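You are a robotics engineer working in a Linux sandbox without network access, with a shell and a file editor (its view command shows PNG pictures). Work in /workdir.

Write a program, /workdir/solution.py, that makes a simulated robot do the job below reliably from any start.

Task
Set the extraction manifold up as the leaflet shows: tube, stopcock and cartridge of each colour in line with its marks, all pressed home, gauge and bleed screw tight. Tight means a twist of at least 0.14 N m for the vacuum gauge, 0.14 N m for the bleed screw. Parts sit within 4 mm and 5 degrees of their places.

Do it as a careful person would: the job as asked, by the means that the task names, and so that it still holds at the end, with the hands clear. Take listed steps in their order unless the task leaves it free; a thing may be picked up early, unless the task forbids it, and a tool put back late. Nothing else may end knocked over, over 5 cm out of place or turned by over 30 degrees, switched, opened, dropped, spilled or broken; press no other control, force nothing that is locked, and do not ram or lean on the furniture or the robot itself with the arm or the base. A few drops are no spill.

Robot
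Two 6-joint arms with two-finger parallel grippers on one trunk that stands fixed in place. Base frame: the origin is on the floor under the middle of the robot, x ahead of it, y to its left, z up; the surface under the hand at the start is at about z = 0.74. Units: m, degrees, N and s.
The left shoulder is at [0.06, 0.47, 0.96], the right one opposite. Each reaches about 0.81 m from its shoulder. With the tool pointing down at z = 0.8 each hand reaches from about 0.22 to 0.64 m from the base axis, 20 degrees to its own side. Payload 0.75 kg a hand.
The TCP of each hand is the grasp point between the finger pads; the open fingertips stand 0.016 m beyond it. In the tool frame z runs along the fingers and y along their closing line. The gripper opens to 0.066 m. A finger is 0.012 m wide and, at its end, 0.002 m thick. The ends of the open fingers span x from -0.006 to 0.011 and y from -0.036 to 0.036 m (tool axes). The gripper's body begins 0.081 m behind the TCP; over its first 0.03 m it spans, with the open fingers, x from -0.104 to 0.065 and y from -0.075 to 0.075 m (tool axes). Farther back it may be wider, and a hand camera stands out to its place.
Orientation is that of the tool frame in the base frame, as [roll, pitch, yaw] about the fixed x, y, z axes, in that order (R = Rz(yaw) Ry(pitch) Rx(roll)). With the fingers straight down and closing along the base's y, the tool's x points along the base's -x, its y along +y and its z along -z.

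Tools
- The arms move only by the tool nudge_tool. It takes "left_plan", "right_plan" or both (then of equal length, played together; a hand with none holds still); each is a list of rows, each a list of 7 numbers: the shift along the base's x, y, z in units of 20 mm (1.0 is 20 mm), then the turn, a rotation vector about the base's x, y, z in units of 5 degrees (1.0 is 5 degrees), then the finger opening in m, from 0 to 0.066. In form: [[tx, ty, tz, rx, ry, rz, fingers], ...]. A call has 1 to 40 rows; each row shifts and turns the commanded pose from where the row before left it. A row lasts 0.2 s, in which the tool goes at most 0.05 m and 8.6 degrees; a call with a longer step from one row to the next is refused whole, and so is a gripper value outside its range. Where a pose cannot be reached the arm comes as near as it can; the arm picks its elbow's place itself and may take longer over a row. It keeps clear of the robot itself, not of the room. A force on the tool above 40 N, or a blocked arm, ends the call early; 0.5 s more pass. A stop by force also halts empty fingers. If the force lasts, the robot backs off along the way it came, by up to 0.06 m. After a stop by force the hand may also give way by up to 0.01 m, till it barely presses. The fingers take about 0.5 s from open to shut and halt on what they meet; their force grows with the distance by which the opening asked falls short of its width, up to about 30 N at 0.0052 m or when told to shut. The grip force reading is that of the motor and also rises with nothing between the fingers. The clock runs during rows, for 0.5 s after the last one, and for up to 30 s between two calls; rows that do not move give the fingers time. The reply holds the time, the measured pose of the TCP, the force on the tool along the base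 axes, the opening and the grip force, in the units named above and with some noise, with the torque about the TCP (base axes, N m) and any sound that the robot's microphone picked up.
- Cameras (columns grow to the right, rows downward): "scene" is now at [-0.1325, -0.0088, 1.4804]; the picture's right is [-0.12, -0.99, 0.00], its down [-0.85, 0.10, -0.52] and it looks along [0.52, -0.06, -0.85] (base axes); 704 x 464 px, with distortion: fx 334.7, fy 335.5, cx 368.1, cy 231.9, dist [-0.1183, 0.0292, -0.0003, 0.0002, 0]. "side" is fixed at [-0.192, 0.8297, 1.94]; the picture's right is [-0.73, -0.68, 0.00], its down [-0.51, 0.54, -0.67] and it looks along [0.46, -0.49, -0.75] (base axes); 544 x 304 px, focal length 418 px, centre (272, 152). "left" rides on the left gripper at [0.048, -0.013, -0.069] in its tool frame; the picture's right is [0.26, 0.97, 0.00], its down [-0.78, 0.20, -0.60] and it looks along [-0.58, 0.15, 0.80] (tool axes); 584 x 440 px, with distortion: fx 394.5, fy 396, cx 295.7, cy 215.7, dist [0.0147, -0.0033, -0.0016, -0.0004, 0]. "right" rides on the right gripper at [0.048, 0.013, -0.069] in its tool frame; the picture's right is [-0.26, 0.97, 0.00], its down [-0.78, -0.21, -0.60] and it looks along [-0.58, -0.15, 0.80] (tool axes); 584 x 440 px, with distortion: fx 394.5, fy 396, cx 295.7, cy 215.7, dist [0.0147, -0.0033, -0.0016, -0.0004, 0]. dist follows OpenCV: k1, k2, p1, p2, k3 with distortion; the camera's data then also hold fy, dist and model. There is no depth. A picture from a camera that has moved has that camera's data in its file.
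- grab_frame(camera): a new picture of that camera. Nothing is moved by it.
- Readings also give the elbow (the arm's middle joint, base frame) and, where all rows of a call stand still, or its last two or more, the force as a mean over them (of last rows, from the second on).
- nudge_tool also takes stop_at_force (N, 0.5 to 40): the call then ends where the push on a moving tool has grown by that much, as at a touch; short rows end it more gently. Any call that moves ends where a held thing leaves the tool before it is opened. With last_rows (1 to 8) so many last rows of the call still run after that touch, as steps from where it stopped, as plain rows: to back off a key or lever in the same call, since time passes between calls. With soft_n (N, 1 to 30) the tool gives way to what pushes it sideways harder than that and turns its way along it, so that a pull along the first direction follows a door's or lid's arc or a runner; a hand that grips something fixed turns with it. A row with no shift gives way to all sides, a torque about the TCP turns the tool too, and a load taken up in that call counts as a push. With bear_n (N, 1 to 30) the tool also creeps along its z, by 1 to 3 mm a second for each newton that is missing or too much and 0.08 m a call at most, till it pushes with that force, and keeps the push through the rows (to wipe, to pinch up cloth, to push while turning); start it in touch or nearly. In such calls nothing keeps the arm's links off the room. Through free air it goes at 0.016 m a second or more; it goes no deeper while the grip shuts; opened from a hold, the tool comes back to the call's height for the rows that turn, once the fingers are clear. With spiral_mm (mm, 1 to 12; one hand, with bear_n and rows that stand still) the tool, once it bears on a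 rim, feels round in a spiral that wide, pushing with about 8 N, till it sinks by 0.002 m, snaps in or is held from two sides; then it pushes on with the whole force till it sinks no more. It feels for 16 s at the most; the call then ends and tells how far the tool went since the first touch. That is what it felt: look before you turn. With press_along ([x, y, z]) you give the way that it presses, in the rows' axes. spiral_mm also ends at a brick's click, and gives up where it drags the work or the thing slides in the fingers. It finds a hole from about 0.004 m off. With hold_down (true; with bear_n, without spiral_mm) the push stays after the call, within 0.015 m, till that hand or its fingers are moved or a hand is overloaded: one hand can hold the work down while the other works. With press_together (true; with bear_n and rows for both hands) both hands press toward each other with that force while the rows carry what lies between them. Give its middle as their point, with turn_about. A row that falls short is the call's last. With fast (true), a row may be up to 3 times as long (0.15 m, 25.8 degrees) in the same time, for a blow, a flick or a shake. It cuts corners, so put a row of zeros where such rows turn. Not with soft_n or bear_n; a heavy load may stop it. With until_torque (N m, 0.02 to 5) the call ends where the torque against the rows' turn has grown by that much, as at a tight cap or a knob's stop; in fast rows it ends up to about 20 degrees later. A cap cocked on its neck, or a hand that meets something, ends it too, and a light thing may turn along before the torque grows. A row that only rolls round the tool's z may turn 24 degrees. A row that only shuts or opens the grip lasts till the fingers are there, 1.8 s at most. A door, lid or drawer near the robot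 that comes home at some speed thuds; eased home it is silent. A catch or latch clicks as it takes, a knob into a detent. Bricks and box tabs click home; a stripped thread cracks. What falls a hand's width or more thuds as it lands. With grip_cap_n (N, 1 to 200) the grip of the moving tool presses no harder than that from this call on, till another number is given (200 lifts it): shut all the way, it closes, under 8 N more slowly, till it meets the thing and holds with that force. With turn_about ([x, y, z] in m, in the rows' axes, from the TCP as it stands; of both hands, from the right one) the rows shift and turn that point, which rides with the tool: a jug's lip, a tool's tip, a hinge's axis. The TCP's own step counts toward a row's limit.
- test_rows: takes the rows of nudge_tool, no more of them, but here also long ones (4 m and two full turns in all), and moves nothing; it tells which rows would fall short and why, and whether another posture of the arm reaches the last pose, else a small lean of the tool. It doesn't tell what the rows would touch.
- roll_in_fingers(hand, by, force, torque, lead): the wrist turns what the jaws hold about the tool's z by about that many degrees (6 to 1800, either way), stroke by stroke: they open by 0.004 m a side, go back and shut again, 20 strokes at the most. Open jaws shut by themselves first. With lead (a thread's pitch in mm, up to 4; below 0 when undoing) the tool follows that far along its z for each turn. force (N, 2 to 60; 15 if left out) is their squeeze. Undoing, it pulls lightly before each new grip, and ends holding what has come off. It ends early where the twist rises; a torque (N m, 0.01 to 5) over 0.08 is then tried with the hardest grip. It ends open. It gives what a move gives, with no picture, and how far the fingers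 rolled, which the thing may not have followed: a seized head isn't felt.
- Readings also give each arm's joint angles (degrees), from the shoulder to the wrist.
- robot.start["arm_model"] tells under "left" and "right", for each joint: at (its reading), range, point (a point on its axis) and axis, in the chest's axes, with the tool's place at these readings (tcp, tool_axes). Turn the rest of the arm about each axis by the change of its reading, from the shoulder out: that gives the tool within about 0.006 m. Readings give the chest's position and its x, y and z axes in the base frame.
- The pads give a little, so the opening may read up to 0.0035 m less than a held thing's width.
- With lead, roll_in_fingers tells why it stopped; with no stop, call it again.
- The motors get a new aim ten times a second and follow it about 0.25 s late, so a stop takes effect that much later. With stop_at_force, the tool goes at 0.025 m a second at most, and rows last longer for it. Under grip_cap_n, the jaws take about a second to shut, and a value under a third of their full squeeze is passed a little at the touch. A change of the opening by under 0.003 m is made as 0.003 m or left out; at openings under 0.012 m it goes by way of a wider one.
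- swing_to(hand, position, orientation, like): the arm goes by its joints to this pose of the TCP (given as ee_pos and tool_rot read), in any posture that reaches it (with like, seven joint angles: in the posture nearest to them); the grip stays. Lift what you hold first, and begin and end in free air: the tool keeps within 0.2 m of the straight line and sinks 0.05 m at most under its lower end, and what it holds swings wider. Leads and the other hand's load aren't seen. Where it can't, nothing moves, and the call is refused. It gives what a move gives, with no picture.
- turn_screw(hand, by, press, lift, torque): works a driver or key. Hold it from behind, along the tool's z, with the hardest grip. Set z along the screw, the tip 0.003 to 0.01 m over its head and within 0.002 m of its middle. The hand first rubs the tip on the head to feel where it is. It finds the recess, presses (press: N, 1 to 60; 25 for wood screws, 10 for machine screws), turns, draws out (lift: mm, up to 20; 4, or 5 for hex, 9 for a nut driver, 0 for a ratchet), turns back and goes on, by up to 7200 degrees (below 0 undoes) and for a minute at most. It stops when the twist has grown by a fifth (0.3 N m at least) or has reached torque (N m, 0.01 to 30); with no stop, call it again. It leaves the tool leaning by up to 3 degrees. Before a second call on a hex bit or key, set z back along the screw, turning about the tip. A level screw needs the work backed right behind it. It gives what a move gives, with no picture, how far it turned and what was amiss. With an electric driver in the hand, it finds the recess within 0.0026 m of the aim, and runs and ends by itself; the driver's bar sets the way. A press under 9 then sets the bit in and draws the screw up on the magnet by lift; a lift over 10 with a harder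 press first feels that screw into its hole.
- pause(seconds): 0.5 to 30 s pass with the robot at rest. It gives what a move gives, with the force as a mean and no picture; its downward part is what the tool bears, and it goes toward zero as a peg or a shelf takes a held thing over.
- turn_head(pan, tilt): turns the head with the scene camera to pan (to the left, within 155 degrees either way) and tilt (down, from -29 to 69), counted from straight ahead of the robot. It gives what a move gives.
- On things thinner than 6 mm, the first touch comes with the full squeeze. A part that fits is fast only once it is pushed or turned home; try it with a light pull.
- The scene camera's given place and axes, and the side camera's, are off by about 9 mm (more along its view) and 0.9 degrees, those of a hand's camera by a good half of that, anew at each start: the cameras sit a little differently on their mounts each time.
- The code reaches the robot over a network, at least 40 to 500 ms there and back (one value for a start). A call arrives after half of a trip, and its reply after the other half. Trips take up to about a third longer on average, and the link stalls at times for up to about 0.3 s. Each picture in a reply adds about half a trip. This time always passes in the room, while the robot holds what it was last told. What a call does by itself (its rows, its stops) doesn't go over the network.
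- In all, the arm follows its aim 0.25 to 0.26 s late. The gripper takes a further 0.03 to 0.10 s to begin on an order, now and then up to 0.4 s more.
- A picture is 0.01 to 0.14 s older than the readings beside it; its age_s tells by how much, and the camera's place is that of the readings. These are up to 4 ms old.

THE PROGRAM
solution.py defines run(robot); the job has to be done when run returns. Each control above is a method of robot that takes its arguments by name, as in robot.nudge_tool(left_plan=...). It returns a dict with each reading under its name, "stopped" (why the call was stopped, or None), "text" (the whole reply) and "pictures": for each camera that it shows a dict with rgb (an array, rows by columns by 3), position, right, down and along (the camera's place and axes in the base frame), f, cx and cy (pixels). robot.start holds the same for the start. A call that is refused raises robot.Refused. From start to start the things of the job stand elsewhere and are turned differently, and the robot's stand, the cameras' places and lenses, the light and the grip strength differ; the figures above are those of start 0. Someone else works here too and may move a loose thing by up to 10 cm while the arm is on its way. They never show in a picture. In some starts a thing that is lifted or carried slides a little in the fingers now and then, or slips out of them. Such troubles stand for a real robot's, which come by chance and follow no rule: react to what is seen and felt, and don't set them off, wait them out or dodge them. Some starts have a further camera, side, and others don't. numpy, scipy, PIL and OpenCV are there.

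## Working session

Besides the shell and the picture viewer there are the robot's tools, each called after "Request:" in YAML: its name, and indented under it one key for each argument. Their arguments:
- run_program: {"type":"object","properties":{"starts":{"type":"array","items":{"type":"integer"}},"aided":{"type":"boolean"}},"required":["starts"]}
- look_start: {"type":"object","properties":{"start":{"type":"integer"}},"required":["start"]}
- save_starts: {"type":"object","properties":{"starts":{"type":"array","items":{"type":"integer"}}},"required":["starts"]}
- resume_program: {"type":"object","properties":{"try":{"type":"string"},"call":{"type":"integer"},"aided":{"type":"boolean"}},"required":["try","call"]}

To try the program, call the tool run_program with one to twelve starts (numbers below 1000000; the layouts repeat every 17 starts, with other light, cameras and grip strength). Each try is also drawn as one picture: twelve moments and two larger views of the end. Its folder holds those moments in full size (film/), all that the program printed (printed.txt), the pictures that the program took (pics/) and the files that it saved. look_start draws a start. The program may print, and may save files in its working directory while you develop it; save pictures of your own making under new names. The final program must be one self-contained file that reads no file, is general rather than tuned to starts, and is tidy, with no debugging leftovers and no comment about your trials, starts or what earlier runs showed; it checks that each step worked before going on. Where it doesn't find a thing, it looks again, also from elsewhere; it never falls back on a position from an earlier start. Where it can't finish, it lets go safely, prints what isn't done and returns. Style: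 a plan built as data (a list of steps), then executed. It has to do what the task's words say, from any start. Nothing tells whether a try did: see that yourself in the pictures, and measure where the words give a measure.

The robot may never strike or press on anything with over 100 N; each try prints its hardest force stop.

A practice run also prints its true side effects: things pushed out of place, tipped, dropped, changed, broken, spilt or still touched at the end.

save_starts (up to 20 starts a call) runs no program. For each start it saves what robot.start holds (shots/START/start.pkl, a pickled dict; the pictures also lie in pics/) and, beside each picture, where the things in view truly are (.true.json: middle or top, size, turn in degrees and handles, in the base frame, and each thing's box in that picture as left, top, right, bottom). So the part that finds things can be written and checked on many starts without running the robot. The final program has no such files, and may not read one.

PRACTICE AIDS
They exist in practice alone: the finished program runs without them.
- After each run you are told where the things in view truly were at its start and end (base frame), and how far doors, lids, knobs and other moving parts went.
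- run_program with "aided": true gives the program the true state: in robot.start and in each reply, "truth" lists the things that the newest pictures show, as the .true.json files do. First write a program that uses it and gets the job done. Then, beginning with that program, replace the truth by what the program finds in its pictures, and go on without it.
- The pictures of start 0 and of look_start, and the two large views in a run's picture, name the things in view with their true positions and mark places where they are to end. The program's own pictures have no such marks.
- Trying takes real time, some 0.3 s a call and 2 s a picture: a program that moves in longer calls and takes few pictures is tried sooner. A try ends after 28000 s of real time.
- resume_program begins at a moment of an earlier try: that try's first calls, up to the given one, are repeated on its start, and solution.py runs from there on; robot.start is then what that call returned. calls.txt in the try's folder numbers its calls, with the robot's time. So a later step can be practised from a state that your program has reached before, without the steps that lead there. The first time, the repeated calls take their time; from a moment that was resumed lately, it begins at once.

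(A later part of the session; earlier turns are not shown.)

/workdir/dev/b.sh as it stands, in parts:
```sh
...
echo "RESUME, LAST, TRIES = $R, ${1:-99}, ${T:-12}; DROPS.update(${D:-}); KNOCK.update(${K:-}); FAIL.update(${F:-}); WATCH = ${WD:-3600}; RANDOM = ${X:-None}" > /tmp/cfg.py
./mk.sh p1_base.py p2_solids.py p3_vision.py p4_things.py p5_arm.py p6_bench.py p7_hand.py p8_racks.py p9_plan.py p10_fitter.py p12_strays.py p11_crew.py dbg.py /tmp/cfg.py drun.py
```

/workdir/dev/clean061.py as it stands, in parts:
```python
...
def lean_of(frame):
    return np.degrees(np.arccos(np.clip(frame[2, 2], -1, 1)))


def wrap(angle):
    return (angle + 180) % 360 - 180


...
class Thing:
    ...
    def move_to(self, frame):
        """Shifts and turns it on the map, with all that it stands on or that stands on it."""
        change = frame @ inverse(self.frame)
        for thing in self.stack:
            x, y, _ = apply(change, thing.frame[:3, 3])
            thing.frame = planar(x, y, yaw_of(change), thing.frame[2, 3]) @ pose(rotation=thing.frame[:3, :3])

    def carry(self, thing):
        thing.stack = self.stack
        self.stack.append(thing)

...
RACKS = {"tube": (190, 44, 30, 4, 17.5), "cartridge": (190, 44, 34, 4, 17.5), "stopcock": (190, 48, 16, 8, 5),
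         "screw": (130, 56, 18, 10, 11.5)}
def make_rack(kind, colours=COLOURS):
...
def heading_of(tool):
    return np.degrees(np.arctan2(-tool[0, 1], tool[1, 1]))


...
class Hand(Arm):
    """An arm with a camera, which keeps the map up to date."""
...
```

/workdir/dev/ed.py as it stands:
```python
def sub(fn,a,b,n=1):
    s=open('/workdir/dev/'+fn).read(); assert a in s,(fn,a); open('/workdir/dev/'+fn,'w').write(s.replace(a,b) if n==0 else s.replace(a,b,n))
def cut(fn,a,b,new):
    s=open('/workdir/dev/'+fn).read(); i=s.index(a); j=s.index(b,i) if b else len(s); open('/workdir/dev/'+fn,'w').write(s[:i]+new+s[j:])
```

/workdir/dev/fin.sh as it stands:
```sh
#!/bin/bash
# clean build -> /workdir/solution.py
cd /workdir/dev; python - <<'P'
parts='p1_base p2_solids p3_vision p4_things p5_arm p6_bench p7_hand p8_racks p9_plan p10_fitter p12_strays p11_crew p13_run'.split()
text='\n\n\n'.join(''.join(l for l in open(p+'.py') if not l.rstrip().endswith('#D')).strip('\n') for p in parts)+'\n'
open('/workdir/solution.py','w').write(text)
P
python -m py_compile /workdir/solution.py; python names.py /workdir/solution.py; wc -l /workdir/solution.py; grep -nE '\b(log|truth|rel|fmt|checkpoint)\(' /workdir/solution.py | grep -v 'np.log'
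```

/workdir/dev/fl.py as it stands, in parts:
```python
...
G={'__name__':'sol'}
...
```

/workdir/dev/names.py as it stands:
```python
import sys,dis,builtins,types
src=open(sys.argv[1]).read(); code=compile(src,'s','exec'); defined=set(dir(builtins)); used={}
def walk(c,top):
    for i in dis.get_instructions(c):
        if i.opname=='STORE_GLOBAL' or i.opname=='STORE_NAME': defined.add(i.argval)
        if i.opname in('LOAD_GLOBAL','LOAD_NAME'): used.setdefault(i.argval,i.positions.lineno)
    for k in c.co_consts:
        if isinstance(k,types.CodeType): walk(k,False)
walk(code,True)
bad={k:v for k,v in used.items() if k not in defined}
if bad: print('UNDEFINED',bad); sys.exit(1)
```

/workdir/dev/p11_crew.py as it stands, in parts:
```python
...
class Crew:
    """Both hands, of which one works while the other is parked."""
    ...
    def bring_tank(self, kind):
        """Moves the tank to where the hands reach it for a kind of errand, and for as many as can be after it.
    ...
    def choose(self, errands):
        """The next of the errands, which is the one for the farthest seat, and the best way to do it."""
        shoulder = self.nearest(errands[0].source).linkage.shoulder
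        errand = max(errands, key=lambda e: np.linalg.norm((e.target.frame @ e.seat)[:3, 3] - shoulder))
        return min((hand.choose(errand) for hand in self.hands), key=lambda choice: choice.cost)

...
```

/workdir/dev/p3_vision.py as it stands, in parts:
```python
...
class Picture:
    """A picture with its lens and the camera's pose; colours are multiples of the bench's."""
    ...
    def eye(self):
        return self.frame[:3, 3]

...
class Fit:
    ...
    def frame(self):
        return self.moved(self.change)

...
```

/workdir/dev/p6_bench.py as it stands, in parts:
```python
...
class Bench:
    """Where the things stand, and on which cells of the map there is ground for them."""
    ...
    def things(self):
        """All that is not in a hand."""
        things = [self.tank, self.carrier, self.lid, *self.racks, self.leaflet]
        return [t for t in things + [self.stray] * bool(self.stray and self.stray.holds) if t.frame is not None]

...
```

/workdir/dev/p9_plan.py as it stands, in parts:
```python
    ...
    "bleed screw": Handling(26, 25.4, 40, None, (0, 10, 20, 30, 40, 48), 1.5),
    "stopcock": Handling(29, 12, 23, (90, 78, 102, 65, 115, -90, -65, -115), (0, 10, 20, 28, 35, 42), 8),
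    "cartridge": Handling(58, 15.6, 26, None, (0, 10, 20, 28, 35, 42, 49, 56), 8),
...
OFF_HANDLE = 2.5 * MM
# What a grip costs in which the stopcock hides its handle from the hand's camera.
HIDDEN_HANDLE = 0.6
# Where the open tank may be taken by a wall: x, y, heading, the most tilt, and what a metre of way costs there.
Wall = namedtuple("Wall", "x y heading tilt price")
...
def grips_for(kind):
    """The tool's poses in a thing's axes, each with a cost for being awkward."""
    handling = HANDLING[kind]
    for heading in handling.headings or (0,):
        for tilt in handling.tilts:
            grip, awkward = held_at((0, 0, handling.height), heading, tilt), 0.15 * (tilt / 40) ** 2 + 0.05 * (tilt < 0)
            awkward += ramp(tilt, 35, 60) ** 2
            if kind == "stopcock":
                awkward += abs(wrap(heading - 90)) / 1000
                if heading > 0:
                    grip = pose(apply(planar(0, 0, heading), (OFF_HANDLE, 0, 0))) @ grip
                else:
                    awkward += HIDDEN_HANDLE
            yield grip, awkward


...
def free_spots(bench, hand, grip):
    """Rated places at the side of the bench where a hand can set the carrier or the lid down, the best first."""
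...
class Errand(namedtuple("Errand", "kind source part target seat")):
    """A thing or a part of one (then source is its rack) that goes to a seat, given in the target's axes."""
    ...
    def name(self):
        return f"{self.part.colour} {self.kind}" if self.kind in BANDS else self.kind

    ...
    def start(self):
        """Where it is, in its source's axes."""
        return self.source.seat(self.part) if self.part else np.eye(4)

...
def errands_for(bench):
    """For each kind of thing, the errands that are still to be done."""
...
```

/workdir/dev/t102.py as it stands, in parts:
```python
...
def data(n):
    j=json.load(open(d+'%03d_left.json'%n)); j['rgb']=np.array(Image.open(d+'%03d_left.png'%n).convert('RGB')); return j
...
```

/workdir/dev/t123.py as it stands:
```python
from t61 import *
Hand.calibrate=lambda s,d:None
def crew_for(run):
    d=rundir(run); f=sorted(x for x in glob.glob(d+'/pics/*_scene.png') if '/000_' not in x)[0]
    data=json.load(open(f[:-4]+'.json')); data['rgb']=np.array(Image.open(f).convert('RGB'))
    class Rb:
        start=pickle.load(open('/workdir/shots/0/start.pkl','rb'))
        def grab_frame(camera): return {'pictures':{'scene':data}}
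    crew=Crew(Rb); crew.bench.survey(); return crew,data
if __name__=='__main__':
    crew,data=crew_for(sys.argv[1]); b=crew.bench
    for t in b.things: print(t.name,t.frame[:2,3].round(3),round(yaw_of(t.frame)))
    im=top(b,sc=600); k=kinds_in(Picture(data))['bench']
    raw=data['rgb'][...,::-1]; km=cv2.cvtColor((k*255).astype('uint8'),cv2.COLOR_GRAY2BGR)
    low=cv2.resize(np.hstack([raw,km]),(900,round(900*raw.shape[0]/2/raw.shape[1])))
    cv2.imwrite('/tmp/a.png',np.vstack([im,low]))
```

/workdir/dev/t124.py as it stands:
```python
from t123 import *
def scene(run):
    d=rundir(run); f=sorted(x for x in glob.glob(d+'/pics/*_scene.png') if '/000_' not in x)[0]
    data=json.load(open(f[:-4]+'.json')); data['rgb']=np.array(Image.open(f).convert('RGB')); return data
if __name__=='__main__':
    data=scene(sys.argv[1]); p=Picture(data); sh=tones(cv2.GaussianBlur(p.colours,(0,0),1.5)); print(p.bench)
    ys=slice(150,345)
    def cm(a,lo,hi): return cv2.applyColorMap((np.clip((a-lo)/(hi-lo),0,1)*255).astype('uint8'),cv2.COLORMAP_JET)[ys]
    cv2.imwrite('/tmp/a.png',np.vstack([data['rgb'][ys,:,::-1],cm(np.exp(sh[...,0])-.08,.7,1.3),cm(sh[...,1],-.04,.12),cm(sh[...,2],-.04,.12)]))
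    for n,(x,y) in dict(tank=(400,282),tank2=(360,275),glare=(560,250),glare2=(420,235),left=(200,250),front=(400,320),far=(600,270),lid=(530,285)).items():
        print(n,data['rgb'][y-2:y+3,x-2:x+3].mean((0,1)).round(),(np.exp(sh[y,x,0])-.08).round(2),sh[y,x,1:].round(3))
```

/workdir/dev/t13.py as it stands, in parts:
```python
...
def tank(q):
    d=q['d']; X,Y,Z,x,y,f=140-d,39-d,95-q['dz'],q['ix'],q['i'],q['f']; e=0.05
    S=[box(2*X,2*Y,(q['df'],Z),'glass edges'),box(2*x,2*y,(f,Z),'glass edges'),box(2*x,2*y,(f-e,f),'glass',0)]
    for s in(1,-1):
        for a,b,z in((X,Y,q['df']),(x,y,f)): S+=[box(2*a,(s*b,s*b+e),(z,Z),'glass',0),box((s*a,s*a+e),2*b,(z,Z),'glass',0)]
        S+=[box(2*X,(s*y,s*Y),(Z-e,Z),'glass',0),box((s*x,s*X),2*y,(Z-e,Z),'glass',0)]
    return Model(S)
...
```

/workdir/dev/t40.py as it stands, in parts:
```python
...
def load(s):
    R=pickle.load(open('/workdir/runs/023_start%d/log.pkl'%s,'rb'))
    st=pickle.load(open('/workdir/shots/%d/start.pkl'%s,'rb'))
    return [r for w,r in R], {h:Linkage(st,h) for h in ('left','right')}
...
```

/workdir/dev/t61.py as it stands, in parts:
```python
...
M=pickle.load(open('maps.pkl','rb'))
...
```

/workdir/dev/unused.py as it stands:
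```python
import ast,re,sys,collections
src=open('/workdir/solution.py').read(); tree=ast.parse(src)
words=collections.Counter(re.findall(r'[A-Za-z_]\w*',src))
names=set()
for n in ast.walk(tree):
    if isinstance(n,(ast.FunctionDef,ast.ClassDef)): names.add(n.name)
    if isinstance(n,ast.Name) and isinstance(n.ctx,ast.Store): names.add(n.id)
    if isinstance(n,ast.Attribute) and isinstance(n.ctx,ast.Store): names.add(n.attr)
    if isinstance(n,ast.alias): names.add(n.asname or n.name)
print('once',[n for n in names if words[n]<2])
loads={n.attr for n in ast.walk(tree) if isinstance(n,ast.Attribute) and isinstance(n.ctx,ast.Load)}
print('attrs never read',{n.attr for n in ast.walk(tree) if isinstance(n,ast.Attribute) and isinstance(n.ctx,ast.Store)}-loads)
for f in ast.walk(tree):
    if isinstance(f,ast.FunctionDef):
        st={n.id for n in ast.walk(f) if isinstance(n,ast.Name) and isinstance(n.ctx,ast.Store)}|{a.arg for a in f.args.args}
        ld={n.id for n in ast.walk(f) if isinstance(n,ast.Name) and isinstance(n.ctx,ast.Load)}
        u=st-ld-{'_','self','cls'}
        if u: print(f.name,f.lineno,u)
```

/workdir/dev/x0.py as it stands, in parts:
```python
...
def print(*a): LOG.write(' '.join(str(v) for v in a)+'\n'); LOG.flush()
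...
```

```bash
cd /workdir/dev; cat > t127.py <<'EOF'
from t61 import *
Hand.calibrate=lambda s,d:None
class Rb: start=pickle.load(open('/workdir/shots/0/start.pkl','rb'))
old_grips=G['grips_for']
def variant(heads,pen):
    G['HANDLING']['stopcock']=G['HANDLING']['stopcock']._replace(headings=heads)
    def g(kind):
        for grip,a in old_grips(kind):
            yield grip,a+(pen(heading_of(grip),180-lean_of(grip)) if kind=='stopcock' else 0)
    G['grips_for']=g
def plan(s,tag):
    crew=Crew(Rb); b=crew.bench; b.racks=[make_rack(k) for k in RACKS]; b.ground=cv2.erode(M[s][0],np.ones((5,5)))
    for t,f in zip([b.tank,b.carrier,b.lid,*b.racks,b.leaflet],M[s][1]): t.frame=f.copy()
    out=[]
    def shift(h,tank,wall,frames): tank.move_to(frames[-1]); out.append('m')
    def aside(thing):
        c=crew.choose([Errand(thing.name,thing,None,thing,np.eye(4))]); thing.frame=None
        thing.frame=free_spots(b,c.hand,c.grip)[0][1]; crew.aside.append(thing); out.append('aside '+thing.name)
    for h in crew.hands: h.shift_tank=lambda *a,h=h: shift(h,*a)
    crew.engage=lambda h:h; crew.set_aside=aside
    G['log']=lambda *a: out.append(a[0][5:]) if a[0].startswith('COST') and not out else None
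    try:
        for kind in ('carrier','tube','lid'):
            crew.bring_tank(kind); c=crew.choose(errands_for(b)[kind])
            if kind!='tube': t=getattr(b,kind); t.frame=b.tank.frame@c.seat; b.tank.carry(t)
            else:
                r=[r for r in b.racks if r.name.startswith('tube')][0]; r.holds={}
        for e in errands_for(b)['stopcock']:
            c=crew.choose([e]); out.append('%s%.0f/%.0f:%.2f'%(c.hand.side[0],heading_of(c.grip),180-lean_of(c.grip),c.cost))
    except Trouble as t: out.append(str(t))
    print(s,tag,*out,flush=True)
for a in sys.argv[1:]:
    variant((90,78,102,65,115,-90,-65,-115),lambda h,t:0); plan(int(a),'old')
    variant((90,80,100,72,108,-90,-72,-108),lambda h,t:0); plan(int(a),'new')
EOF
(timeout 560 python t127.py 0 1 2 3 4 5 6 7 8 > /tmp/o1 &  timeout 560 python t127.py 9 10 11 12 13 14 15 16 > /tmp/o2; wait); cat /tmp/o1 /tmp/o2
```

```text
0 old 1.52 m r115/20:0.16 r115/10:0.08 r102/10:0.05 r102/0:0.03 r102/0:0.03
0 new 1.53 m r108/20:0.15 r108/10:0.09 r108/10:0.05 r100/0:0.03 r100/0:0.03
1 old inf aside carrier m m m r115/20:0.21 r102/20:0.09 r102/10:0.05 r90/10:0.03 r90/0:0.02
1 new inf aside carrier m m m r108/28:0.20 r100/20:0.09 r100/10:0.05 r90/10:0.03 r90/0:0.02
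2 old 1.11 m r115/10:0.07 r102/0:0.05 r102/0:0.04 r102/0:0.03 r102/0:0.03
2 new 1.11 m r108/10:0.08 r108/0:0.05 r108/0:0.04 r100/0:0.03 r100/0:0.03
3 old 9.74 aside lid m m r115/10:0.08 r115/10:0.05 r102/0:0.03 r102/0:0.03 r102/0:0.03
3 new 9.74 aside lid m m r108/10:0.09 r108/10:0.05 r108/0:0.03 r100/0:0.03 r100/0:0.03
4 old 1.04 m r115/10:0.05 r102/0:0.04 r102/0:0.03 r102/0:0.03 r90/0:0.03
4 new 1.04 m r108/10:0.05 r100/0:0.04 r100/0:0.03 r100/0:0.03 r90/0:0.03
5 old 2.33 m r102/42:0.51 r102/28:0.24 r102/20:0.11 r115/10:0.07 r102/10:0.04
5 new 2.34 m r108/35:0.43 r100/28:0.25 r108/20:0.10 r108/10:0.07 r100/10:0.04
6 old 1.55 m r102/20:0.29 r115/10:0.12 r102/10:0.05 r90/10:0.04 r90/0:0.01
6 new 1.55 m r100/20:0.28 r108/10:0.13 r100/10:0.05 r90/10:0.04 r90/0:0.01
7 old 2.24 m m r115/20:0.17 r102/20:0.09 r115/10:0.05 r102/10:0.03 r90/0:0.02
7 new 2.28 m m r108/28:0.30 r108/20:0.11 r108/10:0.06 r108/10:0.04 r100/0:0.03
8 old inf aside lid aside carrier m m m r115/20:0.18 r102/20:0.09 r102/10:0.04 r90/0:0.03 r90/0:0.02
8 new 5.50 aside lid aside carrier m m m r108/20:0.10 r108/10:0.06 r100/10:0.04 r90/0:0.02 r90/0:0.02
9 old 1.23 m r115/10:0.05 r102/10:0.03 r90/10:0.03 r90/0:0.02 r90/0:0.00
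9 new 1.22 m r108/10:0.05 r100/10:0.03 r90/10:0.03 r90/0:0.02 r90/0:0.00
10 old 1.22 m r102/10:0.03 r90/10:0.03 r90/10:0.02 r90/10:0.02 r90/10:0.03
10 new 1.22 m r100/10:0.03 r90/10:0.03 r90/10:0.02 r90/10:0.02 r90/10:0.03
11 old 1.94 m r102/35:0.39 r102/28:0.27 r102/20:0.17 r115/10:0.06 r102/10:0.05
11 new 1.92 m r108/35:0.36 r100/28:0.26 r100/20:0.16 r108/10:0.06 r100/10:0.05
12 old 5.33 aside lid m r115/10:0.05 r115/0:0.04 r102/0:0.04 r102/0:0.03 r102/0:0.03
12 new 6.09 aside lid m r108/10:0.06 r108/0:0.04 r108/0:0.03 r108/0:0.03 r100/0:0.03
13 old 2.34 m r90/35:0.36 r90/28:0.30 r90/20:0.18 r102/10:0.09 r102/10:0.03
13 new 2.34 m r90/35:0.36 r108/20:0.29 r90/20:0.18 r108/10:0.09 r100/10:0.03
14 old 1.58 m m r115/10:0.09 r102/10:0.05 r90/0:0.03 r90/0:0.03 r90/0:0.02
14 new 1.59 m m r108/10:0.10 r100/10:0.05 r100/0:0.03 r90/0:0.03 r90/0:0.02
15 old 2.07 m r102/20:0.07 r102/10:0.07 r102/10:0.03 r90/10:0.02 r90/10:0.01
15 new 2.07 m r100/20:0.07 r100/10:0.07 r100/10:0.03 r90/10:0.02 r90/10:0.01
16 old 1.26 m r115/20:0.17 r115/10:0.10 r115/10:0.06 r115/0:0.04 r115/0:0.04
16 new 1.27 m r108/20:0.16 r108/10:0.11 r108/10:0.06 r108/0:0.04 r108/0:0.03
```

```bash
cd /workdir/dev; cat > /tmp/e.py <<'EOF'
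from ed import *
sub('p9_plan.py','(90, 78, 102, 65, 115, -90, -65, -115)','(90, 80, 100, 73, 107, 65, 115, -90, -73, -107)')
sub('p9_plan.py','''# What a grip costs in which the stopcock hides its handle from the hand's camera.
HIDDEN_HANDLE = 0.6
''','''# What a grip costs in which the stopcock hides its handle from the hand's camera, and from how many degrees
# off square a finger meets the handle, and turns it, if the stopcock slides up between the pads.
HIDDEN_HANDLE, SKEW = 0.75, 22
''')
sub('p9_plan.py','''                awkward += abs(wrap(heading - 90)) / 1000
''','''                awkward += 0.3 * ((abs(heading) - 90) / SKEW) ** 4
''')
EOF
PYTHONPATH=.:$PYTHONPATH python /tmp/e.py
cat > t125.py <<'EOF'
# survey on all runs' scene pictures: old against new
from t123 import *
import os
new=G['kinds_in']
def old(p):
    r=p.red; p.red=r*0; k=new(p); p.red=r; return k
runs=sorted(glob.glob('/workdir/runs/05[4-9]_*')+glob.glob('/workdir/runs/06*'))[int(sys.argv[1])::2]
for d in runs:
    n=os.path.basename(d); R=[]
    if not [x for x in glob.glob(d+'/pics/*_scene.png') if '/000_' not in x]: continue
    for k in (old,new):
        G['kinds_in']=k; crew,data=crew_for(n); R.append(crew.bench)
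    diff=[(a.name,round(np.linalg.norm((a.frame-b.frame)[:2,3])*1e3)) for a,b in zip(R[0].things,R[1].things) if np.linalg.norm((a.frame-b.frame)[:2,3])>.003]
    print(n,'clip %.3f'%(data['rgb'][170:330,:,0]>248).mean(),diff,'ground',R[0].ground.sum(),R[1].ground.sum(),flush=True)
EOF
(timeout 560 python t125.py 0 > /tmp/o1 &  timeout 560 python t125.py 1 > /tmp/o2; wait); cat /tmp/o1 /tmp/o2 | sort | awk '{ if ($4!="[]" || $NF!=$(NF-1)) print }' | cut -c1-150 | head -70; cat /tmp/o1 /tmp/o2 | wc -l
```

```text
058_start107 clip 0.033 [] ground 30746 30750
061_start136 clip 0.261 [('tank', 547)] ground 22014 29120
50
```

```bash
cd /workdir/dev; python t123.py 061_start136; ./fin.sh; python unused.py; awk 'length>120' ../solution.py; wc -l ../solution.py; cp ../solution.py clean062.py
```

```text
tank [ 0.439 -0.069] -106
carrier [0.445 0.24 ] -80
lid [ 0.406 -0.388] -90
tube rack [0.572 0.198] -77
cartridge rack [0.677 0.21 ] -88
stopcock rack [ 0.562 -0.28 ] -91
screw rack [ 0.651 -0.338] -108
leaflet [ 0.83  -0.156] -93
2887 /workdir/solution.py
once ['run']
attrs never read set()
2887 ../solution.py
```

View /tmp/a.png

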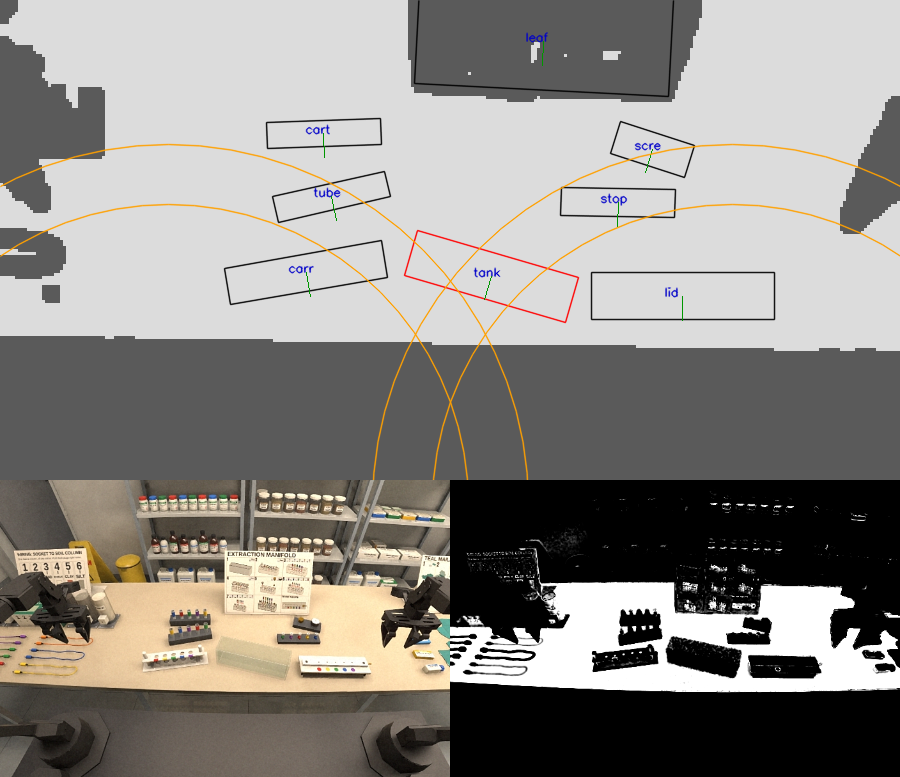

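```bash
cd /workdir/dev; cat > t128.py <<'EOF'
from t124 import *
import os
def survey(data):
    class Rb:
        def grab_frame(camera): return {'pictures':{'scene':data}}
    b=Bench(Rb); b.survey(); return b
runs=sorted(glob.glob('/workdir/runs/06*'))[int(sys.argv[1])::2]
for d in runs:
    n=os.path.basename(d); data=scene(n); ref=survey(data); red=Picture(data).bench; out=[]
    for target in (120,240,250):
        g=target/red.max(); d2=dict(data,rgb=np.clip(data['rgb']*g,0,255).astype('uint8'))
        try: b=survey(d2)
        except Exception as e: out.append((target,repr(e))); continue
        bad=[t.name for t in ref.things[:-1] if min(np.linalg.norm((t.frame-u.frame)[:2,3]) for u in (b.racks if t.is_rack else [x for x in b.things if x.name==t.name]))>.015]
        out.append((target,bad,round(float(b.ground.sum()/ref.ground.sum()),2)))
    print(n,red.round(),*out,flush=True)
EOF
(timeout 560 python t128.py 0 > /tmp/o1 &  timeout 560 python t128.py 1 > /tmp/o2; wait); cat /tmp/o1 /tmp/o2 | sort | cut -c1-190
```

```text
060_start123 [215. 187. 156.] (120, [], 1.0) (240, [], 1.0) (250, [], 0.99)
060_start124 [171. 168. 154.] (120, [], 1.0) (240, [], 1.0) (250, [], 1.0)
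060_start125 [188. 175. 148.] (120, [], 1.0) (240, [], 0.99) (250, [], 0.99)
060_start126 [175. 157. 129.] (120, [], 1.0) (240, [], 1.0) (250, [], 0.99)
060_start127 [169. 159. 133.] (120, [], 1.0) (240, [], 0.99) (250, [], 0.99)
060_start128 [190. 180. 154.] (120, [], 1.0) (240, [], 1.0) (250, [], 0.99)
060_start129 [178. 164. 136.] (120, [], 1.0) (240, [], 1.0) (250, [], 1.0)
060_start130 [183. 174. 159.] (120, [], 1.0) (240, [], 1.0) (250, [], 0.99)
060_start131 [181. 169. 146.] (120, [], 1.0) (240, [], 1.0) (250, ['cartridge rack'], 0.99)
060_start132 [181. 173. 155.] (120, [], 1.0) (240, [], 1.0) (250, [], 0.99)
060_start133 [200. 178. 144.] (120, ['tank'], 1.0) (240, [], 1.0) (250, [], 0.99)
060_start134 [196. 179. 153.] (120, [], 1.0) (240, [], 1.0) (250, [], 0.99)
061_start129 [177. 164. 135.] (120, [], 1.0) (240, [], 1.0) (250, [], 1.0)
061_start135 [171. 158. 136.] (120, [], 1.0) (240, [], 1.0) (250, [], 0.99)
061_start136 [235. 202. 159.] (120, ['tank'], 0.71) (240, [], 1.0) (250, [], 0.99)
061_start137 [142. 138. 123.] (120, [], 1.0) (240, [], 1.0) (250, [], 1.0)
061_start138 [175. 163. 141.] (120, [], 1.0) (240, [], 0.99) (250, [], 0.99)
061_start139 [149. 146. 129.] (120, [], 1.0) (240, [], 1.0) (250, [], 1.0)
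061_start140 [187. 178. 151.] (120, [], 0.99) (240, [], 1.0) (250, [], 0.99)
061_start141 [185. 167. 133.] (120, [], 1.0) (240, [], 1.0) (250, [], 1.0)
061_start142 [209. 188. 155.] (120, [], 1.0) (240, [], 1.0) (250, [], 0.99)
061_start143 [194. 174. 141.] (120, [], 1.0) (240, [], 0.99) (250, [], 0.99)
061_start144 [180. 162. 137.] (120, [], 1.0) (240, [], 1.0) (250, [], 0.99)
061_start146 [197. 175. 142.] (120, [], 1.0) (240, [], 1.0) (250, [], 0.99)
```

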